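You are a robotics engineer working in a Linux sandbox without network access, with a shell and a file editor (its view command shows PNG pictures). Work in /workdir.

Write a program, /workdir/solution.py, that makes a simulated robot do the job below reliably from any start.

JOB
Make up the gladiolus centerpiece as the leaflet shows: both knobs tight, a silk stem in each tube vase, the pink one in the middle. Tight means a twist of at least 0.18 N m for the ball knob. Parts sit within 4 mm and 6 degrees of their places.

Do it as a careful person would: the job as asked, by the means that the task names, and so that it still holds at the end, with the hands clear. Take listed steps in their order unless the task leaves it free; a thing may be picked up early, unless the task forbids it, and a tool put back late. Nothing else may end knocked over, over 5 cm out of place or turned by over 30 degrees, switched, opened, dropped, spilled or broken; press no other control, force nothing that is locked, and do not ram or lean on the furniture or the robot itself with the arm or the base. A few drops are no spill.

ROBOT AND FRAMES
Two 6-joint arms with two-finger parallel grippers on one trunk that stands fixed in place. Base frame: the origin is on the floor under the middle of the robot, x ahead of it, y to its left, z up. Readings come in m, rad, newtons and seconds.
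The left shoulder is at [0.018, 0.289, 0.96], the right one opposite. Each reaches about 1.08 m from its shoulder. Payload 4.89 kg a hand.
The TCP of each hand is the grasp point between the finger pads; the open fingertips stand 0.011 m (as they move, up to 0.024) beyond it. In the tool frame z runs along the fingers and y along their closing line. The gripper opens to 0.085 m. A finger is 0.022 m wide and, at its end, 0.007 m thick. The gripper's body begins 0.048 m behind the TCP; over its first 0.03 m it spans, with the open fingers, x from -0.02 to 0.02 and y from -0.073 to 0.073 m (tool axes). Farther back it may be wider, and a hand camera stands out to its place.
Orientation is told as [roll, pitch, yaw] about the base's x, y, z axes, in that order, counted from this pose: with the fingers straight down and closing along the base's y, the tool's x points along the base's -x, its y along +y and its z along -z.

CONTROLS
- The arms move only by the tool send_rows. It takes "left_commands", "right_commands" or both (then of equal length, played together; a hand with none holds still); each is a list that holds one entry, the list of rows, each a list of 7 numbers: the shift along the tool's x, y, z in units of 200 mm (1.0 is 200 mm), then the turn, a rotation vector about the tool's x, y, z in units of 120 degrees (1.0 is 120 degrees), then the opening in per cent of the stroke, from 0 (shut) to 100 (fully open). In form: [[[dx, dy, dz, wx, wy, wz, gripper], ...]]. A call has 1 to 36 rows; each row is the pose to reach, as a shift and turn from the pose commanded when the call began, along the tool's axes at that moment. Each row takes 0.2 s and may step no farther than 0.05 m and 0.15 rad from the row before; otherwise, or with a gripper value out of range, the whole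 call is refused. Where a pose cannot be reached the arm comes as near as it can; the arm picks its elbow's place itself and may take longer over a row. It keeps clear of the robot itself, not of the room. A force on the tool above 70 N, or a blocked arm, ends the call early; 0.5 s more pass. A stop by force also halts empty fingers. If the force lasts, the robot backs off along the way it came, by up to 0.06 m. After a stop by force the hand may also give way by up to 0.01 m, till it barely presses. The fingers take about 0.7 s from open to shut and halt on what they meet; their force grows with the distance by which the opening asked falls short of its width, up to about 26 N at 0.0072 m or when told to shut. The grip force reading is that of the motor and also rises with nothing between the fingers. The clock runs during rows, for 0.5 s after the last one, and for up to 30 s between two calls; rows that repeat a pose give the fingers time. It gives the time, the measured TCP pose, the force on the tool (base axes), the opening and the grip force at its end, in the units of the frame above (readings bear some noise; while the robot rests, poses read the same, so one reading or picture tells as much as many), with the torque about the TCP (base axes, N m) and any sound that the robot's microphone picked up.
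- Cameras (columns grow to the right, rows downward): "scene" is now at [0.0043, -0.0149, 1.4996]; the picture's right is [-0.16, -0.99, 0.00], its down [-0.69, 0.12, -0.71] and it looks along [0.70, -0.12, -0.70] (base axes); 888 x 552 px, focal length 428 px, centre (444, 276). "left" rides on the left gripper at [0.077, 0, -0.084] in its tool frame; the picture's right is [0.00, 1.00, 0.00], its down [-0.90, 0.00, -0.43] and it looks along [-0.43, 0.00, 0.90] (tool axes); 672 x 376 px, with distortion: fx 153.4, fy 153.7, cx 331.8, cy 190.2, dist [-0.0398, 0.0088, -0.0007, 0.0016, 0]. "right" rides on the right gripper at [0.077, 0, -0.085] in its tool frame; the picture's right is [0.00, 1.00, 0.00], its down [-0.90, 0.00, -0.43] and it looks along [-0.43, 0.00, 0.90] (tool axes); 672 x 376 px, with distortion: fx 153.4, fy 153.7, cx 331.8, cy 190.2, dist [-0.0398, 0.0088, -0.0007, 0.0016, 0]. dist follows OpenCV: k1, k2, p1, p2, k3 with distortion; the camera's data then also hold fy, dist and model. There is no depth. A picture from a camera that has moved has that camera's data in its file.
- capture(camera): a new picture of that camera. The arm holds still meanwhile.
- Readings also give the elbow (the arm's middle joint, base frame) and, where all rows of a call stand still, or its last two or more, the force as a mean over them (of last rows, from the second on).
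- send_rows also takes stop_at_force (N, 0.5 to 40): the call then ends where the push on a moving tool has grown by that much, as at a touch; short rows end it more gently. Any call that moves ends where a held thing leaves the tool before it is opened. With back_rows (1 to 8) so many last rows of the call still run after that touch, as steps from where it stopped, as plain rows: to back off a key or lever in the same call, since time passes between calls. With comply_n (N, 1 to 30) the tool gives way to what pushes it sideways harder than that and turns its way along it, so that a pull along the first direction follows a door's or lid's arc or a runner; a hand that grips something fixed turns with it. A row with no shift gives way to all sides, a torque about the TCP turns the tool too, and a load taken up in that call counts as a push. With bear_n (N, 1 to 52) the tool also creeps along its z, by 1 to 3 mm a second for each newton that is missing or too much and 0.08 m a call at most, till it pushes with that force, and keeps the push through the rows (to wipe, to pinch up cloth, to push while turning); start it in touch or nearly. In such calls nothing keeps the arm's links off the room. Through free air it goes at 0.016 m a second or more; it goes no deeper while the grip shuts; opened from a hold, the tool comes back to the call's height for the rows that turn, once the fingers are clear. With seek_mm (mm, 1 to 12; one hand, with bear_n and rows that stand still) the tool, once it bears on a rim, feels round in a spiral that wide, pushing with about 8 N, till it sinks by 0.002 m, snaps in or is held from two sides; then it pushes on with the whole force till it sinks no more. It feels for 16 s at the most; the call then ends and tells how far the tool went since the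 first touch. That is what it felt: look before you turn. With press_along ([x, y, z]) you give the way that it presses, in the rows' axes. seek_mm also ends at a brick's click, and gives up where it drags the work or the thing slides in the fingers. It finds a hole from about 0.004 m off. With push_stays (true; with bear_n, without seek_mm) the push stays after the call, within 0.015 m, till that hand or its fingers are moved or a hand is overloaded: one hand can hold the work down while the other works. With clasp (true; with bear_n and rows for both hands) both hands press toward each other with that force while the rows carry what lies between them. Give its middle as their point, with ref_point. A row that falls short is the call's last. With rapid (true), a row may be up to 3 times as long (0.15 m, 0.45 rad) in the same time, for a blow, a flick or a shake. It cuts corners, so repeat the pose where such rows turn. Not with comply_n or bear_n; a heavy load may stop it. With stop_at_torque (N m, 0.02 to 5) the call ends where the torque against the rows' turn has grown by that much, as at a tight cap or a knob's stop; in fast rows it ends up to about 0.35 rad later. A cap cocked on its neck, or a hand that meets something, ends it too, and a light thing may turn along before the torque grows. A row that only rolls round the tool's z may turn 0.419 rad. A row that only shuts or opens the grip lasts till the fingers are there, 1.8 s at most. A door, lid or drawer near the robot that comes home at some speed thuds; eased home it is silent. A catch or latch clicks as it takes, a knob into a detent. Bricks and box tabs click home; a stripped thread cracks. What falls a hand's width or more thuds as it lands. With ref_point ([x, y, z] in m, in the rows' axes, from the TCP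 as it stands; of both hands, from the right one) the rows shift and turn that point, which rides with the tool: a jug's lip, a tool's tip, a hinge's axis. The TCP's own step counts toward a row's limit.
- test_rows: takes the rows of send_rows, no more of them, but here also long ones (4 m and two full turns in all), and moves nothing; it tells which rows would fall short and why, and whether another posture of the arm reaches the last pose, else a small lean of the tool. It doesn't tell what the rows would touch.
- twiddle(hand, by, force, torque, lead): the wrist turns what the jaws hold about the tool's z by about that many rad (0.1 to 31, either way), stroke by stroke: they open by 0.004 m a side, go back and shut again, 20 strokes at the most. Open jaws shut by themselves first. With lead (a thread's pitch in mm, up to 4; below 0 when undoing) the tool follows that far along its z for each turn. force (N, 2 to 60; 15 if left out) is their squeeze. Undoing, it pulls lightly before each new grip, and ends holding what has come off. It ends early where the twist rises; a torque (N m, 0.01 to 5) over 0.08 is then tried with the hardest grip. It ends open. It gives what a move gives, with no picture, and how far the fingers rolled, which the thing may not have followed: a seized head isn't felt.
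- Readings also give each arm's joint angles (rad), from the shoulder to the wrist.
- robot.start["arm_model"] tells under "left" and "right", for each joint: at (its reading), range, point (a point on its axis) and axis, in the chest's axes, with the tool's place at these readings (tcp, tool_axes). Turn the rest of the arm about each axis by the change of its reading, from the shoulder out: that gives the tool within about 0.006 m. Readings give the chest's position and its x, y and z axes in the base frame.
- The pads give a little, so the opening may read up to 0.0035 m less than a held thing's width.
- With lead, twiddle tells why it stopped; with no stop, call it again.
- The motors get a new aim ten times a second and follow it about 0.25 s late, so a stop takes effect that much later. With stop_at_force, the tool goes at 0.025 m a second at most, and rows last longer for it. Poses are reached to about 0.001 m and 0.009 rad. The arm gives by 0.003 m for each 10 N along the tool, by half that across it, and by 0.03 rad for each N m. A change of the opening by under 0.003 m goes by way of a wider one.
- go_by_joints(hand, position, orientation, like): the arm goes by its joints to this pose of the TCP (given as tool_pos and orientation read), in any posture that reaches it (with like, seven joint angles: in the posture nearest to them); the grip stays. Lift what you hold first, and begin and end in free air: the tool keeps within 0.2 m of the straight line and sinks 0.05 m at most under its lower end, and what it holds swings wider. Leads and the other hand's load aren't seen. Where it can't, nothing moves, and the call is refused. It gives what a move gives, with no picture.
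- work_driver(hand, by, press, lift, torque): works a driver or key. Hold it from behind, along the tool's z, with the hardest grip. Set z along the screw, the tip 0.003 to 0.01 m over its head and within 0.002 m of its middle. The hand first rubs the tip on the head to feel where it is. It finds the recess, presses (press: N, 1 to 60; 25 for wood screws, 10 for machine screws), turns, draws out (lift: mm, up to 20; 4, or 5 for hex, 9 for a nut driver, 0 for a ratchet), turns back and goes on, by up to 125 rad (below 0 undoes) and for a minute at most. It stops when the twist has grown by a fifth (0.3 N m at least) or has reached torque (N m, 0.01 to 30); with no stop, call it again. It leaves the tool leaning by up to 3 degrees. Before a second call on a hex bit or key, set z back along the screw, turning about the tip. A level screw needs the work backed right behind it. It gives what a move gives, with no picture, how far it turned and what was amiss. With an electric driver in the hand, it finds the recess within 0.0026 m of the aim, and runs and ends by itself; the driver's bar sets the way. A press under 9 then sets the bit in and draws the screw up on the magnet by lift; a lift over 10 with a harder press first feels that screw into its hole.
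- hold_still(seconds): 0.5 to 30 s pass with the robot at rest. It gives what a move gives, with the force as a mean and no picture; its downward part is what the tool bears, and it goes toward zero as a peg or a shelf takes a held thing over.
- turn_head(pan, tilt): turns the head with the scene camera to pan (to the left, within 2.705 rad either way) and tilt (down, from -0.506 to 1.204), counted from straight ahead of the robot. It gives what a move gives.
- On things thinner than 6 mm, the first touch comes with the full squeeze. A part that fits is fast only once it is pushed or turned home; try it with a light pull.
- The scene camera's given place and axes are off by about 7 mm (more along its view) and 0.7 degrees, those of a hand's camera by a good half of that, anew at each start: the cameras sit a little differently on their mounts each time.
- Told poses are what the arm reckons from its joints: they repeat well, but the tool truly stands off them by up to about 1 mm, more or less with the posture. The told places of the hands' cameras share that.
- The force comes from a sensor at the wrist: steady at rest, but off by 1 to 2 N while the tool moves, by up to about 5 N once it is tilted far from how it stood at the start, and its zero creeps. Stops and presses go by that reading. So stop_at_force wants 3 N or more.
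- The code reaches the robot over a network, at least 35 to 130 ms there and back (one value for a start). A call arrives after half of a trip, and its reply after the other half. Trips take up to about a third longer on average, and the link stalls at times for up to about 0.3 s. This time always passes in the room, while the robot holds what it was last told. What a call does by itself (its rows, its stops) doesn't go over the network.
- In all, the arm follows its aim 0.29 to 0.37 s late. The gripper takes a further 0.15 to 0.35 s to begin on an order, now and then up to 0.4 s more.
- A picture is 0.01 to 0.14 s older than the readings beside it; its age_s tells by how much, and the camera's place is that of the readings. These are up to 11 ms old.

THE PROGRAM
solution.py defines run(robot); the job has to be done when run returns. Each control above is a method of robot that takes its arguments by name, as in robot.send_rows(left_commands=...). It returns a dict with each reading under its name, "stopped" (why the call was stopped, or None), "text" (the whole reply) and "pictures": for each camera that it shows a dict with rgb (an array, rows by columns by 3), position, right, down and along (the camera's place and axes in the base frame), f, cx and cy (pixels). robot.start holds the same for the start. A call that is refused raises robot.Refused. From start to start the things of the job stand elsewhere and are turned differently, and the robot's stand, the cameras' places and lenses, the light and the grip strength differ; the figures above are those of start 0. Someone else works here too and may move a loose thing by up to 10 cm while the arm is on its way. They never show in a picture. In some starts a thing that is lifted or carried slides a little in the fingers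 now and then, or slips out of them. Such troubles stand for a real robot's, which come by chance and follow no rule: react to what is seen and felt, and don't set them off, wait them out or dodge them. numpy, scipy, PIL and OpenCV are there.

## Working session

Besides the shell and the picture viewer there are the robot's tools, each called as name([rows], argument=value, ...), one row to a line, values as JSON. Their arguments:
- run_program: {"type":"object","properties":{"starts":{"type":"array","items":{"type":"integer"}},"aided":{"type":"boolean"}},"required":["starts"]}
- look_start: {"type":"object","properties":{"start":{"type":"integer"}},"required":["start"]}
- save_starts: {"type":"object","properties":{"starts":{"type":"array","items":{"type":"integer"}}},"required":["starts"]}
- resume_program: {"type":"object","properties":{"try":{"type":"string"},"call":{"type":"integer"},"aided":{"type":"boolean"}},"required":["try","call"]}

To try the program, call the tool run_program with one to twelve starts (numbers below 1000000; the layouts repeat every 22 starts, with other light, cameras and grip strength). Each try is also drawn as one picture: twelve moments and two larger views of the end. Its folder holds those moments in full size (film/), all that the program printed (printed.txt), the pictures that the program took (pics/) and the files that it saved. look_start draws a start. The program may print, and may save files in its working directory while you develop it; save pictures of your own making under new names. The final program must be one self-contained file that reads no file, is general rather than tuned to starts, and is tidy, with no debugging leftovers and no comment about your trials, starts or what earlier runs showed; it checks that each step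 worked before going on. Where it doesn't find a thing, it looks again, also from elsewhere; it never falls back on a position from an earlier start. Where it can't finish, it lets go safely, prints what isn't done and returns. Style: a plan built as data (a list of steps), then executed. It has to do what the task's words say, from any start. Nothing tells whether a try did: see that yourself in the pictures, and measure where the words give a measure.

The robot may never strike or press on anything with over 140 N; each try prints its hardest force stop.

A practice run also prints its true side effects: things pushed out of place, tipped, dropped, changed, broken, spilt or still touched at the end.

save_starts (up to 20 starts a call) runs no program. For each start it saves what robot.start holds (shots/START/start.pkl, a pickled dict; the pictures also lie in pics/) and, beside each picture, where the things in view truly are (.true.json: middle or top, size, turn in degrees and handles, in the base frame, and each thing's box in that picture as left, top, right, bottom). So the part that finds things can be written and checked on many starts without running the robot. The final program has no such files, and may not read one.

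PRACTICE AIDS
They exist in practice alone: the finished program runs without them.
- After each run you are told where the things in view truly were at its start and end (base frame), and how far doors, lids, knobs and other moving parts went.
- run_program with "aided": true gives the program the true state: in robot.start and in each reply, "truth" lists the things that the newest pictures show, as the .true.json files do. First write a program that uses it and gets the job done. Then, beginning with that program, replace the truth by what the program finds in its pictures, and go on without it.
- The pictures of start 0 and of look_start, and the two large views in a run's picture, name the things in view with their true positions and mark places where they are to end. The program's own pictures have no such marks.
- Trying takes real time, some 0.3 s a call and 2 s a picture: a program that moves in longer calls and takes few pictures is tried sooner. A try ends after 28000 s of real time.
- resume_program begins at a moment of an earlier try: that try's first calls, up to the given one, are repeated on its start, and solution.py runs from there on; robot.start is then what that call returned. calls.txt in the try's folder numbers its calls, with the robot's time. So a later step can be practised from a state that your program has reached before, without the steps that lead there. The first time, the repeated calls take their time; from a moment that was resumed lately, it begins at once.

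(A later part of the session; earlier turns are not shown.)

```bash
cd /workdir && cat src/h_bench.py
```

```text
# ---------------------------------------------------------------- what is known of the bench

WORK_AREA = (0.58, -0.75), (1.16, 0.56)
BETWEEN_ARMS = (0.58, -0.55), (1.16, 0.55)
BACK_OF_BENCH = (0.92, -0.9), (1.25, 0.8)


@dataclass(eq=False)
class Thing:
    """Its pose is kept relative to its carrier, which is a hand, the stand, or none when it rests on the bench."""
    kind: Kind
    local: np.ndarray
    rest: Rest
    carrier: object = None
    pink: bool = False

    @property
    def frame(self):
        return self.local if self.carrier is None else self.carrier.frame @ self.local

    @property
    def middle(self):
        return apply(self.frame, self.kind.body.balls[:, :3].mean(0))

    @property
    def pieces(self):
        return [(self.frame @ frame, half, radius) for frame, half, radius in self.kind.body.pieces]

    def has_left(self, frame):
        """Tells whether the thing is more than a finger's thickness away from that pose."""
        box = np.vstack([apply(piece, corners(*np.outer(half, (-1, 1)))) for piece, half, _ in self.kind.body.pieces])
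        return norm(apply(self.frame, box) - apply(frame, box)).max() > 0.007

    def put(self, frame, carrier=None):
        self.local = tidy(frame if carrier is None else inverse(carrier.frame) @ frame)
        self.carrier = carrier

    def cover(self, view, margin):
        for frame, half, _ in self.pieces:
            view.hide(apply(frame, corners(*np.outer(half, (-1, 1)))), margin)


def colour(views, points):
    """The log of the mean colour at these points, and how many of them show."""
    colours = np.vstack([view.sample(pixels)[view.shows(pixels)] for view in views for pixels in [view.project(points)]])
    return np.log(colours.sum(0) / max(len(colours), 1) + 4), len(colours)


def is_pink(stem, views):
    red, green, _ = colour(views, apply(stem, corners((-0.01, 0.01), (-0.01, 0.01), np.linspace(0.175, 0.27, 12))))[0]
    return red - green > 0.25


def openness(tube, views):
    """Evidence that the top end of a tube at this pose is the open one: seen from outside, that is paler than the wall."""
    evidence = 0.0
    for view in views:
        sight = apply(inverse(tube), view.eye) - TUBE_LENGTH * Z
        across = 0.022 * heading(bearing(sight) + np.pi / 2)
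        wall = axis_points(*np.linspace(0.07, 0.1, 8))
        spots = ring(0, TUBE_LENGTH, 0.005, 8)[:, :3], wall, np.vstack([wall[::2] + across, wall[::2] - across])
        (end, wall, beside), shown = zip(*(colour([view], apply(tube, points)) for points in spots))
        tint = wall - beside
        if min(shown) > 6 and 0.3 < unit(sight)[2] < 0.93 and tint @ GREEN.mix > 0.1:
            area = unit(sight)[2] * (view.focal[0] / norm(sight)) ** 2
            evidence += area * np.clip(0.75 - ((end - beside) @ GREEN.mix) / (tint @ GREEN.mix), -0.3, 0.3)
    return evidence


def righted(kind, frame, views):
    """A fallen tube's outline is the same either way round, so its ends are told apart by their look."""
    if kind is not TUBE or frame[2, 2] > 0.99:
        return frame
    reversed_ = frame @ pose(TUBE_LENGTH * Z, turn(X * np.pi))
    return reversed_ if openness(reversed_, views) > openness(frame, views) else frame


def stalk_contrast(stem, view, solids):
    """How much darker than its sides the darkest line through a vase is, or None if too little of the vase shows."""
    shares = np.linspace(0.1, 1, 24)[:, None]
    axis = apply(stem, shares * 0.15 * Z)
    shown = view.shows(view.project(axis)) & ~solids.hides(view.eye, axis)
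    if shown.sum() < 12:
        return None
    across, leans = heading(bearing(view.eye - axis[0]) + np.pi / 2), np.linspace(-0.009, 0.009, 13)
    lines = np.array([axis + (low + (high - low) * shares) * across for low in leans for high in leans])[:, shown]
    left, middle, right = (np.log(view.sample(view.project(lines + s * across))[..., 2] + 8) for s in (-0.0062, 0, 0.0062))
    return np.median(np.minimum(left, right) - middle, 1).max()


class Bench:
    def __init__(self):
        self.things = []
        self.bare = None

    def loose(self, *kinds):
        return [thing for thing in self.things if thing.kind in kinds and thing.carrier is None]

    def count(self, kind):
        return sum(thing.kind is kind for thing in self.things)

    def solids(self, *left_out):
        """The solids of all things but these and what is in a hand."""
        return Solids(p for t in self.things if t not in left_out and not isinstance(t.carrier, Arm) for p in t.pieces)

    def solids_around(self, thing):
        """The solids that stay where they are when this thing moves."""
        return self.solids(thing, *(other for other in self.things if other.carrier is thing))

    def fit(self, thing, views, frame=None, freedom=None, pivot=None):
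        """A fit that starts from the thing's known pose or the given one; it is yet to be adjusted."""
        frame = thing.frame if frame is None else frame
        pivot = thing.rest.under(frame) if pivot is None else pivot
        return Fit(thing.kind, frame, views, freedom or thing.rest.freedom, self.solids(thing), pivot)

    def is_possible(self, thing, frame):
        """Tells whether the thing would be clear of the others at this pose, and not in mid-air."""
        balls = thing.kind.body.balls
        centres, radii = apply(frame, balls[:, :3]), balls[:, 3]
        gaps = self.solids_around(thing).distance(centres)
        borne = thing.kind is STEM or min((gaps - radii).min(), (centres[:, 2] - radii).min() - TABLE) < 0.008
        return borne and np.mean(gaps < 0.5 * radii) < 0.25

    def seated(self, rest, frame):
        """A tube that stands within the holder stands on its floor."""
        in_holder = any(Solids(holder.pieces).distance(frame[:3, 3]) < 1e-4 for holder in self.loose(HOLDER))
        return shifted(frame, HOLDER_FLOOR * Z) if rest is TUBE.rests[0] and in_holder else frame

    def best_place(self, thing, search, rests, to_beat):
        """Where the search shows the thing best, other things' places left aside: (likeness, pose, rest)."""
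        best = 0.0, None, None
        for rest in rests:
            freedom = rest.freedom | (rest.play if len(search.views) > 2 else {})
            spots = (spot for spot in search.candidates(rest) if search.scores(rest, spot) + 0.1 > to_beat)
            guesses = ([frame for frame in spot @ rest.poses if self.is_possible(thing, frame)] for spot in spots)
            for frames in itertools.islice(filter(None, guesses), 4):
                fits = [adjust([self.fit(thing, search.views, self.seated(rest, f), freedom, rest.under(f))]) for f in frames]
                fit = max(fits, key=lambda fit: fit.agreement)
                likeness = fit.agreement * search.scores(rest, rest.under(fit.frame)).item()
                if likeness > to_beat and self.is_possible(thing, fit.frame):
                    best, to_beat = (likeness, righted(thing.kind, fit.frame, search.views), rest), 1.1 * likeness
            if best[0] > 2 * thing.kind.enough:
                break
        return best

    def locate(self, thing, search, enough=None):
        """Updates the thing's pose if the search shows it anywhere. Tells whether it does."""
        kind, enough = thing.kind, enough or thing.kind.enough
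        best = self.best_place(thing, search, kind.rests, enough)
        if best[0] < 0.5:
            perches = [rest for rest in kind.perches if len(search.views) > 2 or rest is thing.rest]
            best = max(best, self.best_place(thing, search, perches, max(enough, 1.25 * best[0])), key=lambda found: found[0])
        _, frame, rest = best
        if frame is None:
            return False
        is_reversed = kind in (BASE, STAND) and frame[:3, 0] @ thing.frame[:3, 0] < 0
        thing.put(frame @ spun(np.pi * is_reversed))
        thing.rest = rest
        return True

    def discover(self, kind, count, search, enough=None):
        """Adds things of this kind till so many are known or no more show."""
        while self.count(kind) < count:
            thing = Thing(kind, pose(), kind.rests[0])
            if not self.locate(thing, search, enough):
                return
            thing.pink = kind is STEM and is_pink(thing.frame, search.views)
            self.things.append(thing)

    def confirm(self, thing, views, just_seen=False):
        """Refines the thing's pose, unless the newest of the pictures shows that it is no longer there.

        The pose of a thing that was just seen well is not changed for a picture that shows little of it.
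        """
        newest = refit(self.fit(thing, views[-1:]))
        share = newest.looked_for / len(thing.kind.outline(np.ones(3)))
        if (just_seen or len(views) > 1) and share < 0.3:
            return share < 0.1 or newest.agreement > 0.3
        if newest.agreement < thing.kind.sure:
            return False
        thing.put(righted(thing.kind, adjust([self.fit(thing, views, newest.frame)], (3, 2, 1.5)).frame, views))
        return True

    def shows_seated(self, part, views):
        """Tells whether the pictures show the part at its seat on the stand, or None if they show too little of the seat.

        A part that is seen to stand higher than that gets the height seen.
        """
        if part.kind is STEM:
            opaque = self.solids(*(thing for thing in self.things if thing.kind in (STEM, TUBE)))
            contrasts = [c for view in views if (c := stalk_contrast(part.frame, view, opaque)) is not None]
            return bool(np.median(contrasts) > 0.22) if contrasts else None
        rises = (0, 0.006, 0.014) if part.kind is TUBE or len(views) > 1 else (0,)
        play = {0: 0.002, 1: 0.002, 2: 0.002}
        fits = [refit(self.fit(part, views, shifted(part.frame, rise * Z), play)) for rise in rises]
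        fit = max(fits, key=lambda fit: fit.agreement + 0.1 * (fit is fits[0]))
        if fit.looked_for < 10:
            return None
        rise = (fit.frame - part.frame)[2, 3]
        if rise > 0.0035 and len(rises) > 1:
            part.local = shifted(part.local, rise * Z)
        return bool(fit.agreement > (0.5 if len(views) > 1 else 0.33))

    def map_bare_top(self, view):
        """Notes how far each spot is from the bench's edge and from whatever else lies there besides the parts."""
        pixels = view.project(level_grid(*WORK_AREA))
        colours = cv2.GaussianBlur(np.log(view.sample(pixels) + 8), (0, 0), 1)
        smooth = np.hypot(*np.gradient(colours, axis=(0, 1))).max(-1) < 0.05
        in_picture = view.shows(pixels)
        for thing in self.loose(BASE, STAND, RAIL, HOLDER, KNOB, TUBE):
            thing.cover(view, 4)
        patches, _ = ndimage.label(in_picture & (smooth | ~view.shows(pixels)))
        view.free[:] = 1
        top = ndimage.binary_closing(patches == np.bincount(patches[patches > 0]).argmax(), np.ones((5, 5)))
        self.bare = CELL * ndimage.distance_transform_edt(top)

    def room(self, thing, frames):
        """How far the thing would be from all others, and from the edge, at each of these poses on the bench."""
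        balls = thing.kind.body.balls
        centres = carried(frames, balls[:, :3])
        cells = np.moveaxis((centres[..., :2] - WORK_AREA[0]) / CELL, -1, 0)
        bare = ndimage.map_coordinates(self.bare, cells, order=1) + 0.005
        return (np.minimum(self.solids_around(thing).distance(centres), bare) - balls[:, 3]).min(-1)
```

```bash
cd /workdir && cat src/i_plan.py
```

```text
# ---------------------------------------------------------------- ways to hold the parts

@dataclass
class Handling:
    """How a kind of part is held. Grips are tool poses in its frame, each with a cost; each may be spun about its z."""
    grips: np.ndarray
    costs: np.ndarray
    spins: np.ndarray
    opening: float
    width: float

    def grasps(self, frame):
        return frame @ self.spins @ self.grips[:, None]

    def only(self, *numbers):
        return replace(self, grips=self.grips[list(numbers)], costs=self.costs[list(numbers)])


def reaching(point, axes, depth, width):
    """The tool pose in which the fingertips reach so far past the point."""
    return pose(point + (depth - fingertip(width)) * axes[:, 2], axes)


def round_handling(height, grips, opening, width):
    """Grips as (pitch, depth) on the point at this height on the part's axis."""
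    poses = [reaching(height * Z, tool_axes(0, pitch), depth, width) for pitch, depth in grips]
    spins = [spun(angle) for angle in np.radians(range(0, 360, 15))]
    return Handling(np.array(poses), 0.05 * np.arange(len(poses)), np.array(spins), opening, width)


def board_handling(bottom, offsets):
    """Grips across a board that bring the lowest corner of the fingertips nearly down to this height."""
    grips, costs = [], []
    for x, pitch, roll in itertools.product(offsets, np.arange(-0.3, 0.91, 0.15), (0, 0.05, -0.05, 0.1, -0.1)):
        tips = (x + 0.008 * np.sin(pitch), 0, bottom + 0.002 + 0.011 * abs(np.sin(pitch)) + 0.033 * abs(roll))
        grips.append(reaching(tips, tool_axes(0, pitch, roll), 0, RAIL_WIDTH))
        costs.append(20 * abs(x) + 20 * abs(roll) + abs(pitch))
    return Handling(np.array(grips), np.array(costs), np.array([spun(0), spun(np.pi)]), 0.06, RAIL_WIDTH)


def fallen_handling(kind, frame):
    """Grips from above on a knob or a tube that lies at this pose; the fingertips nearly touch what it lies on."""
    usual = HANDLING[kind]
    heights = (KNOB_CENTRE,) if kind is KNOB else TUBE_LENGTH - np.array([0.015, 0.04, 0.07])
    skews = (0, 0.45, -0.45) if kind is KNOB and frame[2, 2] > -0.2 else (0,)
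    grips, costs = [], []
    for height, skew, yaw, pitch in itertools.product(heights, skews, (0, np.pi), np.arange(-0.75, 0.91, 0.15)):
        depth = (usual.width / 2 - 0.0014 - 0.011 * abs(np.sin(pitch))) / np.cos(pitch)
        axes = tool_axes(bearing(frame[:3, 2]) + yaw + skew, pitch)
        grips.append(inverse(frame) @ reaching(apply(frame, height * Z), axes, depth, usual.width))
        costs.append(abs(skew) + (0.011 - depth) / 0.005)
    return replace(usual, grips=np.array(grips), costs=np.array(costs), spins=pose()[None])


LIFT = 0.04
GRIP_PLAY = {0: 0.003, 1: 0.0007, 2: 0.003, 3: 0.008, 4: 0.03, 5: 0.008}
HANDLING = {
    RAIL: board_handling(0, (0, 0.035, -0.035, 0.07, -0.07)),
    STAND: board_handling(COLLAR_TOP - 0.004, (0, 0.035, -0.035)),
    KNOB: round_handling(KNOB_CENTRE, [(0, 0.017), (0, 0.013), (0.3, 0.015), (0.6, 0.013), (0.9, 0.013)], 0.042, 0.025),
    TUBE: round_handling(TUBE_LENGTH - 0.012, [(pitch, 0.018) for pitch in (0, 0.2, 0.4, 0.6, 0.8, 1.0)], 0.044, 0.0243),
    STEM: round_handling(0.135, [(pitch, 0.016) for pitch in (1.27, 1.42, 1.57)], 0.03, 0.0074),
}
SEATING = HANDLING | {KNOB: HANDLING[KNOB].only(0), TUBE: HANDLING[TUBE].only(0, 1, 2, 3, 4)}
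TURNING = HANDLING[KNOB].only(1)
# How a part is put down on the bench: ready to be taken to its seat, or as a stage in standing it up.
READY = {RAIL: RAIL.rests[0], KNOB: KNOB.rests[0], TUBE: TUBE.rests[0], STEM: STEM.rests[1]}
FALLEN = {KNOB: KNOB.rests[1], TUBE: TUBE.rests[1]}


# ---------------------------------------------------------------- choosing grasps and paths

def dread(margin, scale):
    """A cost that rises as a margin runs out."""
    return np.where(margin > 0, np.exp(-np.maximum(margin, 0) / scale), np.inf)


def brink(frames):
    """How much a part held at these poses would risk falling off the front of the bench."""
    return np.clip((BENCH_FRONT + 0.14 - frames[..., 0, 3]) / 0.1, 0, 3)


def backed(frame, distance):
    """The tool pose drawn back along the fingers."""
    return frame @ pose(-distance * Z)


def within_reach(arm, frame):
    """The pose, drawn toward the shoulder as far as it has to be."""
    inward = unit((arm.root - frame[:3, 3]) * (1, 1, 0))
    frames = np.array([shifted(frame, distance * inward) for distance in np.arange(0, 0.3, 0.005)])
    return frames[np.argmax(arm.posture(frames)[0] > 0.004)]


def margins(arm, frames, balls, solids):
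    """For tool poses: the arm's slack, the gap to the solids, and the height of the lowest point over the bench."""
    slack, _, links = arm.posture(frames)
    centres = np.concatenate([carried(frames, balls[:, :3]), links], -2)
    radii = np.r_[balls[:, 3], np.full(links.shape[-2], LINK_RADIUS)]
    gap = np.zeros(slack.shape)
    gap[slack > 0] = (solids.distance(centres[slack > 0]) - radii).min(-1)
    return slack, gap, (centres[..., 2] - radii).min(-1) - TABLE


def obliqueness(grasps):
    """The cost of slanting fingers, and of a slanting closing line."""
    return 1.5 * (1 + grasps[..., 2, 2]) + 12 * abs(grasps[..., 2, 1])


def awkwardness(arm, grasps, rise, opening, solids):
    """The cost of working at each grasp, with the way in along the fingers and the way straight up."""
    frames = np.array([backed(grasps, distance) for distance in (0, 0.03, 0.06)]
                      + [pose(share * rise * Z) @ grasps for share in (0.5, 1)])
    slack, gap, height = (values.min(0) for values in margins(arm, frames, hand_balls(opening), solids))
    _, roll, links = arm.posture(grasps)
    wrist_height = links[..., 2].min(-1) - LINK_RADIUS - TABLE
    return (2 * dread(slack, 0.012) + 4 * dread(gap, 0.008) + dread(height + 0.001, 0.0001)
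            + 2 * dread(wrist_height, 0.04) + 0.06 * roll ** 2)


def askew(grasps, frame):
    """The cost of looking at the stand end-on from these tool poses, when frame's x runs along it."""
    return 0.6 * (1 - abs(grasps[..., :3, 1] @ frame[:3, 0]))


@dataclass
class Place:
    """Where a part is to go: its pose there, how it rests if that is on the bench, how far above it starts, and what takes it."""
    frame: np.ndarray
    rest: Rest = None
    rise: float = 0.05
    into: Thing = None


@dataclass
class Carry:
    """A way to take a thing to a place: the arm, and the grip with the spin in which it is picked up."""
    cost: float
    thing: Thing
    arm: Arm = None
    grip: np.ndarray = None
    spin: np.ndarray = None
    place: Place = None

    @property
    def grasp(self):
        return self.thing.frame @ self.spin @ self.grip


def cheapest(ways):
    return min(ways, key=lambda way: way.cost)


def is_fallen(kind, frame):
    return kind in FALLEN and frame[2, 2] < 0.95


def spot_at(rest, x, y):
    return Place(rest.at(x, y) @ rest.poses[0], rest)


class Planner:
    def __init__(self, arms, bench):
        self.arms, self.bench = arms, bench

    def direct(self, thing, frame, place):
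        """The best way for one arm to take the thing from this pose to the place."""
        kind, here, there = thing.kind, self.bench.solids(thing), self.bench.solids(thing, place.into)
        if place.rest is None:
            handling = SEATING[kind]
        else:
            handling = fallen_handling(kind, frame) if is_fallen(kind, frame) else HANDLING[kind]
        picks, ways = handling.grasps(frame), [Carry(np.inf, thing)]
        for arm in self.arms:
            costs = handling.costs[:, None] + obliqueness(picks) + awkwardness(arm, picks, LIFT, handling.opening, here)
            usable = np.isfinite(costs.min(1))
            if usable.any():
                puts = place.frame @ HANDLING[kind].spins @ handling.grips[usable, None]
                costs[usable] += awkwardness(arm, puts, place.rise, handling.opening, there).min(1, keepdims=True)
                grip, spin = np.unravel_index(costs.argmin(), costs.shape)
                ways.append(Carry(costs.min(), thing, arm, handling.grips[grip], handling.spins[spin], place))
        return cheapest(ways)

    def regrip(self, part, handling):
        """The best way to take hold of a part that is on the stand."""
        grasps, solids = handling.grasps(part.frame), self.bench.solids(part)
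        costs = handling.costs[:, None] + obliqueness(grasps) + askew(grasps, part.carrier.frame)
        costs = costs + [awkwardness(arm, grasps, 0.02, handling.opening, solids) for arm in self.arms]
        arm, grip, spin = np.unravel_index(costs.argmin(), costs.shape)
        return Carry(costs.min(), part, self.arms[arm], handling.grips[grip], handling.spins[spin])

    def free_spots(self, thing, rest, count=16):
        """Roomy places on the bench between the arms, none of them close to another."""
        xs, ys = np.arange(0.6, 0.95, 0.015), np.arange(-0.5, 0.3, 0.015)
        frames = np.array([rest.at(x, y, yaw) for x in xs for y in ys for yaw in rest.yaws[::5]]) @ rest.poses[0]
        room = self.bench.room(thing, frames)
        farthest = np.max([norm((frames[:, :3, 3] - arm.root)[:, :2]) for arm in self.arms], 0)
        costs = 4 * dread(room, 0.02) + np.exp((farthest - 0.92) / 0.1) + 0.5 * brink(frames) * (thing.kind in FALLEN)
        spots = []
        for number in np.argsort(costs):
            frame = frames[number]
            if len(spots) < count and room[number] > 0.012 and all(displacement(frame, s.frame) > 0.04 for s in spots):
                spots.append(Place(frame, rest))
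        return spots

    def onward(self, thing, spot, place):
        """The cost of getting the thing from a spot on the bench to the place, standing it up on the way if it lies."""
        if spot.rest is READY[thing.kind]:
            return self.direct(thing, spot.frame, place).cost
        upright = spot_at(READY[thing.kind], *spot.rest.under(spot.frame)[:2, 3])
        return self.direct(thing, spot.frame, upright).cost + 2 + self.onward(thing, upright, place)

    def carry(self, thing, place):
        """The way to the place, or else to a spot from where the thing can be taken there."""
        best, kind = self.direct(thing, thing.frame, place), thing.kind
        for rest, bearable in [(READY[kind], 6)] + [(FALLEN.get(kind), 14)] * int(is_fallen(kind, thing.frame)):
            for spot in self.free_spots(thing, rest) if best.cost > bearable else ():
                first = self.direct(thing, thing.frame, spot)
                first.cost += 2 + 4 * dread(self.bench.room(thing, spot.frame), 0.01)
                first.cost += (brink(spot.frame) + 2 * norm((spot.frame - thing.frame)[:3, 3])) * (kind in FALLEN)
                if first.cost < best.cost:
                    first.cost += self.onward(thing, spot, place)
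                    best = cheapest([best, first])
        return best

    def aim_at(self, arm, place):
        """The cost of bringing the arm's load to the place, and the spin there that suits the arm best."""
        handling, solids = HANDLING[arm.load.kind], self.bench.solids(place.into)
        grasps = place.frame @ handling.spins @ inverse(arm.load.local)
        costs = awkwardness(arm, grasps, place.rise, handling.opening, solids)
        costs += askew(grasps, place.frame) if place.rest is None else obliqueness(grasps)
        return costs.min(), handling.spins[costs.argmin()]

    def upright_cost(self, arm, stands, solids):
        """The cost of turning knobs on both posts of the stand at each of these poses."""
        tops = carried(stands, corners(POSTS, (0,), (RAIL_TOP + KNOB_CENTRE + 0.01,)))
        frames = np.tile(pose(axes=TOOL_DOWN), tops.shape[:-1] + (1, 1))
        frames[..., :3, 3] = tops + 0.04 * Z
        return (2 * dread(arm.posture(frames)[0], 0.012) + 4 * dread(solids.distance(tops - 0.015 * Z) - 0.037, 0.008)).max(-1)

    def is_handy(self, stand):
        return min(self.upright_cost(arm, stand.frame, self.bench.solids_around(stand)) for arm in self.arms) < 1.2

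    def slide(self, stand):
        """The way to slide the stand to where an upright hand reaches both posts."""
        solids, handling = self.bench.solids_around(stand), HANDLING[STAND]
        moves = corners(np.arange(-0.2, 0.03, 0.01), np.arange(-0.1, 0.11, 0.02), np.linspace(-0.8, 0.8, 11))
        goals = np.array([shifted(stand.frame, (x, y, 0)) @ spun(yaw) for x, y, yaw in moves])
        costs = np.min([self.upright_cost(arm, goals, solids) for arm in self.arms], 0)
        costs += 0.4 * norm(moves / (0.05, 0.05, 0.5)) ** 1.5 + 3 * dread(self.bench.room(stand, goals) - 0.002, 0.012)
        least_room = min(0.008, 0.7 * self.bench.room(stand, stand.frame))
        for goal in goals[np.argsort(costs)][:np.isfinite(costs).sum()]:
            if self.bench.room(stand, blend(stand.frame, goal, 10)).min() < least_room:
                continue
            grasps = np.array([handling.grasps(frame) for frame in (stand.frame, goal)])
            rated = handling.costs[:, None] + [awkwardness(arm, grasps, LIFT, handling.opening, solids).sum(0) for arm in self.arms]
            arm, grip, spin = np.unravel_index(rated.argmin(), rated.shape)
            if np.isfinite(rated.min()):
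                return Carry(rated.min(), stand, self.arms[arm], handling.grips[grip], handling.spins[spin], Place(goal))
        raise Failed('there is no room to bring the stand within reach')

    def lookout(self, arm, view, hover, thing):
        """A pose near hover from which the hand's camera looks down on much of the thing, past the fingers and their load."""
        shifts = [distance * heading(angle) + up * Z for distance in (0, 0.05, 0.1, 0.15, 0.2)
                  for angle in np.arange(8) * np.pi / 4 for up in (-0.12, -0.06, 0, 0.04)]
        slant = np.arccos(-hover[2, 2])
        tilts = [hover @ pose(axes=turn(Y * angle)) for angle in np.arange(0, slant + 0.01, 0.4)]
        frames = np.array([shifted(tilted, shift) for tilted in tilts for shift in shifts])
        slack, gap, height = margins(arm, frames, arm.balls, self.bench.solids())
        costs = dread(slack, 0.005) + dread(gap, 0.012) + dread(height, 0.02) + 1.5 * norm((frames - hover)[:, :3, 3])
        costs += 0.5 * np.maximum(brink(frames) - brink(hover), 0)
        points, others = apply(thing.frame, thing.kind.outline(Z)[::4, :3]), self.bench.solids(thing)
        for number in np.flatnonzero(costs < 1):
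            as_now = view.tool @ inverse(frames[number])
            eye = apply(inverse(as_now), view.eye)
            shown = view.shows(view.project(apply(as_now, points))) & ~others.hides(eye, points)
            costs[number] -= 1.5 * np.mean(shown * np.minimum(1, 0.22 * (eye - points)[:, 2] / norm(eye - points) ** 2))
        return frames[costs.argmin()]

    def is_clear(self, arm, frame):
        return min(margins(arm, frame[None], arm.balls, self.bench.solids())) > 0

    def route(self, arm, goal):
        """Waypoints to the goal: out and up from where the hand is, across, and in."""
        solids, balls, is_laden = self.bench.solids(), arm.balls, arm.load is not None

        def cost(*waypoints):
            frames = trace(waypoints, 0.02, 0.1)
            slack, gap, height = margins(arm, frames, balls, solids)
            perils = 0.5 * dread(gap, 0.012) + 0.3 * dread(height, 0.015) + 0.05 * dread(slack, 0.005)
            return (0.02 + 0.03 * (height < TUBE_LENGTH + 0.03) + 0.03 * brink(frames) * is_laden + perils).sum()

        def ways_out(frame):
            inward = unit((arm.root - frame[:3, 3]) * (1, 1, 0))
            backs = (0, 0.07, 0.14, 0.24) + (-0.07,) * is_laden
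            shifts = [up * Z + back * inward for up in (0, 0.05, 0.1, 0.15, 0.22) for back in backs]
            ends = [shifted(frame, shift) for shift in shifts] + [backed(frame, 0.1), backed(frame, 0.2)]
            return [(cost(frame, end), end) for end in ends]

        def across(first, last):
            if abs(arm.posture(first)[1] - arm.posture(last)[1]) < 2.5:
                return [[]]
            halfway = blend(first, last, 2)[0]
            return [[], [halfway @ spun(np.pi)], [pose(halfway[:3, 3], spun(np.pi)[:3, :3] @ halfway[:3, :3])]]

        options = [(a + b + norm((last - first)[:3, 3]), a + b, first, last)
                   for (a, first), (b, last) in itertools.product(ways_out(arm.aim), ways_out(goal))]
        best, waypoints = np.inf, None
        for at_least, ends, first, last in sorted(options, key=lambda option: option[0]):
            if at_least >= best:
                break
            for between in across(first, last):
                if (total := ends + cost(first, *between, last)) < best:
                    best, waypoints = total, [first, *between, last, goal]
        if waypoints is None:
            raise Failed(f'the {arm.side} hand has no clear way')
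        return waypoints
```

```bash
cd /workdir && sed -n 1,300p src/j_job.py
```

```text
# ---------------------------------------------------------------- the job

# Poses from which the left hand looks the bench over: x, y, z, yaw, pitch. The right hand mirrors them.
VANTAGES = ((0.74, 0.44, 1.0, 0.0, 0.3), (0.8, 0.25, 0.96, 1.3, 0.0),
            (0.76, 0.08, 0.97, -0.3, 0.5), (0.78, 0.12, 0.96, -1.9, 0.0))
COUNTS = {RAIL: 1, HOLDER: 1, TUBE: 3, STEM: 3, KNOB: 2}
TUBE_SEAT = BASE_TOP - SOCKET_DEPTH
TIGHT = 0.225


@dataclass(frozen=True)
class Seat:
    """A place on the stand for one part; `number` picks the post or the hole."""
    kind: Kind
    number: int
    pink: bool = False

    @property
    def local(self):
        if self.kind is KNOB:
            return pose((POSTS[self.number], 0, RAIL_TOP))
        return pose((HOLES[self.number], 0, TUBE_SEAT + 0.008 * (self.kind is STEM)))


def probes(*radii):
    """Level offsets to try: none, and then rings of these radii."""
    rings = [radius * heading(np.arange(6 * k) * np.pi / (3 * k)) for k, radius in enumerate(radii, 1)]
    return np.vstack([np.zeros(3), *rings])


def sway(offset, pivot):
    """The move that offsets a load's foot: a plain shift, or a lean about a pivot at the rail's height."""
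    if pivot is None:
        return pose(offset)
    return pose(pivot) @ pose(axes=turn(np.cross(offset, Z) / (COLLAR_TOP - BASE_TOP + 0.006))) @ pose(-pivot)


class Job:
    def __init__(self, robot):
        self.link = Link(robot)
        self.arms = [Arm(self.link, side) for side in ('right', 'left')]
        self.head_mount = np.zeros(6)
        self.bench = Bench()
        self.planner = Planner(self.arms, self.bench)
        self.stand = None
        self.mounted = {}
        self.filling = None
        self.surveys = 0

    @property
    def laden(self):
        return next((arm for arm in self.arms if arm.load is not None), None)

    def height(self, thing):
        return thing.frame[2, 3] - self.stand.frame[2, 3]

    # ------------------------------------------------------------ getting about

    def drive(self, arm, goal, opening=None):
        arm.aim = arm.frame
        if not self.planner.is_clear(arm, arm.aim):
            arm.ease(within_reach(arm, backed(arm.aim, 0.06) if arm.load is None else shifted(arm.aim, 0.06 * Z)))
        speed = dict(pace=0.04, swing=0.13) if arm.load is None else dict(pace=0.025, swing=0.09)
        if arm.move(*self.planner.route(arm, goal), opening=opening, **speed):
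            raise Failed(f'the {arm.side} arm was stopped on its way')

    def park(self, *arms):
        for arm in arms:
            if displacement(arm.frame, arm.home) > 0.02:
                self.drive(arm, arm.home)

    def travel(self, arm, goal, opening=None):
        self.park(*(other for other in self.arms if other is not arm))
        self.drive(arm, goal, opening)

    def close_in(self, arm, goal):
        if not arm.settle(goal):
            raise Failed(f'something is in the way of the {arm.side} hand')

    # ------------------------------------------------------------ looking

    def overview(self):
        self.park(*self.arms)
        self.link.call('turn_head', pan=-0.1, tilt=0.72)
        return self.link.view('scene', self.head_mount)

    def sweep(self, arm):
        """Pictures from the hand's vantage points, which are a little different at each survey."""
        views = []
        for x, y, z, yaw, pitch in VANTAGES:
            shift = 0.05 * heading(2.4 * self.surveys) * (self.surveys > 0)
            frame = within_reach(arm, pose(shift + (x, -arm.inward * y, z), tool_axes(-arm.inward * yaw, pitch)))
            if margins(arm, frame[None], arm.balls, self.bench.solids())[1] > 0.03:
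                self.travel(arm, frame, 0.0)
                views.append(arm.look())
        return views

    def calibrate(self, views, scene):
        """Finds the three boards, and from them how each camera sits on its mount."""
        self.bench.things.clear()
        search = Search(views, *BETWEEN_ARMS)
        for kind in (BASE, RAIL, HOLDER):
            self.bench.discover(kind, 1, search, enough=0.15)
        fits = [self.bench.fit(board, views) for board in self.bench.things]
        if fits:
            adjust(fits, (6, 5, 4, 3, 2, 1.5, 1.5), [(arm.mount, HAND_MOUNT) for arm in self.arms])
        self.bench.things = [Thing(fit.kind, fit.frame, fit.kind.rests[0]) for fit in fits if fit.agreement > 0.55]
        if not self.bench.loose(BASE):
            raise Failed('the base is not in sight')
        self.head_mount[:] = 0
        search, corner = Search([scene], *BETWEEN_ARMS), -20 * CELL * (X + Y)
        scores = sum(search.scores(board.rest, shifted(board.frame, corner), (41, 41)) for board in self.bench.things)
        offset = corner + CELL * np.r_[np.unravel_index(scores.argmax(), scores.shape), 0]
        self.head_mount[:3] = -offset @ scene.told[:3, :3]
        adjust([self.bench.fit(board, [scene], freedom={0: 0.0003, 1: 0.0003}) for board in self.bench.things],
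               mounts=[(self.head_mount, HEAD_MOUNT)])
        self.bench.discover(LEAFLET, 2, Search([scene], *BACK_OF_BENCH))
        self.stand = self.bench.loose(BASE)[0]

    def has_rail(self, shows):
        """Takes the base for a stand with its rail if the test `shows` then finds it. Tells whether it does."""
        self.stand.kind = STAND
        if not shows(self.stand):
            self.stand.kind = BASE
        return self.stand.kind is STAND

    def survey(self):
        """Looks the whole bench over and finds all loose parts anew. Tells whether none is missing.

        A part that was lost at its seat may have dropped into it, so that seat is looked at too.
        """
        views = [view for arm in self.arms for view in self.sweep(arm)] + [self.overview()]
        self.surveys += 1
        if self.stand is None:
            self.calibrate(views[:-1], views[-1])
        self.mounted.pop(self.filling, None)
        self.bench.things = [self.stand, *self.bench.loose(LEAFLET), *self.mounted.values()]
        near, wide = Search(views, *BETWEEN_ARMS), Search(views, *WORK_AREA)
        if self.filling is RAIL:
            self.has_rail(lambda stand: self.bench.locate(stand, near, BASE.enough))
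        if not self.bench.locate(self.stand, near):
            raise Failed('the base is not in sight')
        if isinstance(seat := self.filling, Seat):
            part = Thing(seat.kind, seat.local, seat.kind.rests[0], self.stand, seat.pink)
            if self.bench.shows_seated(part, views):
                self.bench.things.append(part)
                self.mounted[seat] = part
        counts = {kind: count for kind, count in COUNTS.items() if kind is not RAIL or self.stand.kind is BASE}
        for kind, count in counts.items():
            self.bench.discover(kind, count, wide if kind is STEM else near)
        self.bench.map_bare_top(views[-1])
        return all(self.bench.count(kind) == count for kind, count in counts.items())

    def sight(self, arm):
        """A picture from a laden hand. It renews the load's pose in the fingers, and has the load masked out."""
        view, load = arm.look(), arm.load
        pads = backed(view.tool, 0.012 - fingertip(arm.width))
        unmoved, as_last = (refit(self.bench.fit(load, [view], view.tool @ local, GRIP_PLAY, pads), 9)
                            for local in (arm.as_gripped, load.local))
        fit = as_last if as_last.agreement > unmoved.agreement + 0.1 else unmoved
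        if fit.agreement > 0.35:
            load.local = inverse(view.tool) @ fit.frame
        load.cover(view, 2)
        return view

    def track(self, thing, views):
        """Renews the thing's pose from the pictures. Tells whether it is still where it was."""
        before, around = thing.frame, (thing.middle - 0.14, thing.middle + 0.14)
        if not (self.bench.confirm(thing, views) or self.bench.locate(thing, Search(views[-1:], *around))):
            raise Failed(f'the {thing.kind.name} is no longer in sight')
        return not thing.has_left(before)

    # ------------------------------------------------------------ picking up and setting down

    def reach_for(self, choose):
        """Goes to just short of the grasp that `choose` plans, looking twice on the way; plans anew if things have moved."""
        for _ in range(6):
            carry = choose()
            if not np.isfinite(carry.cost):
                raise Failed(f'no hand can get at the {carry.thing.kind.name}')
            arm, landmark = carry.arm, carry.thing.carrier or carry.thing
            self.travel(arm, within_reach(arm, backed(carry.grasp, 0.11)), HANDLING[carry.thing.kind].opening)
            views = [arm.look()]
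            if self.track(landmark, views):
                self.close_in(arm, backed(carry.grasp, 0.04))
                if self.track(landmark, views + [arm.look()]):
                    return carry
        raise Failed(f'the {landmark.kind.name} does not stay in place')

    def close_on(self, carry):
        """Goes in along the fingers and grips; checks that the fingers hold the width expected."""
        arm, kind = carry.arm, carry.thing.kind
        blocked = arm.ease(carry.grasp, 5)
        if not blocked:
            arm.grip(0.0)
        if blocked or abs(arm.width - HANDLING[kind].width) > 0.004:
            self.let_go(arm, kind)
            raise Failed(f'the {arm.side} hand got no proper grip on the {kind.name}')

    def take(self, carry):
        self.close_on(carry)
        arm, part = carry.arm, carry.thing
        part.put(part.frame @ carry.spin, arm)
        arm.load, arm.as_gripped = part, part.local
        return arm

    def let_go(self, arm, kind):
        arm.load = None
        arm.grip(HANDLING[kind].opening)
        arm.ease(within_reach(arm, backed(arm.aim, 0.06)))

    def fetch(self, parts, place):
        """Lifts the handiest of the parts in a grip that can take it to the place, regripping on the bench if need be."""
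        for _ in range(6):
            carry = self.reach_for(lambda: cheapest(self.planner.carry(part, place) for part in parts))
            arm = self.take(carry)
            arm.ease(shifted(arm.aim, LIFT * Z))
            if carry.place is place:
                return arm
            self.set_down(arm, carry.place)
        raise Failed(f'the {parts[0].kind.name} could not be got into the right grip')

    def lower(self, arm, height, force):
        """Brings the load's foot to this height, unless it touches first. Tells whether it touched."""
        return arm.ease(shifted(arm.aim, (height - self.height(arm.load)) * Z), force, rest=1)

    def withdraw(self, arm, height, trouble):
        self.lower(arm, height, 15)
        raise Failed(trouble)

    def set_down(self, arm, place):
        part, ground = arm.load, place.frame[2, 3] - TABLE
        frame = place.frame @ self.planner.aim_at(arm, place)[1]
        self.travel(arm, shifted(frame, place.rise * Z) @ inverse(part.local))
        self.sight(arm)
        self.close_in(arm, shifted(frame, 0.015 * Z) @ inverse(part.local))
        if not self.lower(arm, ground - 0.008, 4) or abs(self.height(part) - ground) > 0.008:
            self.withdraw(arm, ground + place.rise, f'the {part.kind.name} found no footing')
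        part.put(place.frame)
        part.rest = place.rest
        self.let_go(arm, part.kind)

    def empty_hands(self):
        """Puts a part that is in hand down on a free spot, or on another if that does not work."""
        arm = self.laden
        if arm is None:
            return
        rests = [ways[arm.load.kind] for ways in (READY, FALLEN) if arm.load.kind in ways]
        spots = [spot for rest in rests for spot in self.planner.free_spots(arm.load, rest)]
        spots.sort(key=lambda spot: self.planner.aim_at(arm, spot)[0] + 5 * (spot.rest is not rests[0]))
        for spot in spots[:4]:
            try:
                self.set_down(arm, spot)
            except Failed as trouble:
                print(f'while emptying the hand: {trouble}')
            if arm.load is None:
                return
        raise Failed(f'there is nowhere to put the {arm.load.kind.name} down')

    # ------------------------------------------------------------ fitting parts to the stand

    def offer(self, kind, goal, entry, pink=False, into=None):
        """Brings a part of this kind to the height `entry` over its goal, a pose on the stand. Returns the arm."""
        def place():
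            return Place(self.stand.frame @ goal, rise=entry + 0.02 - goal[2, 3], into=into)

        def over(height):
            return shifted(self.stand.frame @ goal @ spin, (height - goal[2, 3]) * Z) @ inverse(arm.load.local)

        parts = [part for part in self.bench.loose(kind) if part.pink == pink]
        if self.laden is None and not parts:
            raise Failed(f'no such {kind.name} is in sight')
        arm = self.laden or self.fetch(parts, place())
        view = self.sight(arm)
        for _ in range(4):
            cost, spin = self.planner.aim_at(arm, place())
            if not np.isfinite(cost):
                raise Failed(f'the {arm.side} hand cannot bring the {kind.name} to its seat')
            self.travel(arm, self.planner.lookout(arm, view, over(entry + 0.02), self.stand))
            view = self.sight(arm)
            if self.track(self.stand, [view]):
                self.travel(arm, over(entry + 0.02))
                views = [view, self.sight(arm)]
                if kind is STEM or self.track(self.stand, views):
                    self.close_in(arm, over(entry))
                    return arm
        raise Failed('the stand does not stay in place')

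    def feel_for(self, arm, rim, sink, floor, offsets, pivot=None):
        """Lowers the load toward `floor` at one offset after another, till its foot goes `sink` deeper than a rim.

        The rim's height is the given one or that of the highest touch. Returns the depth found, or zero.
        """
        over = arm.aim
        for offset in offsets:
            if norm(offset) > 0 or over is not arm.aim:
                arm.ease(sway(offset, pivot) @ over)
            self.lower(arm, floor, 4)
            depth = rim - self.height(arm.load)
            if depth > sink:
```

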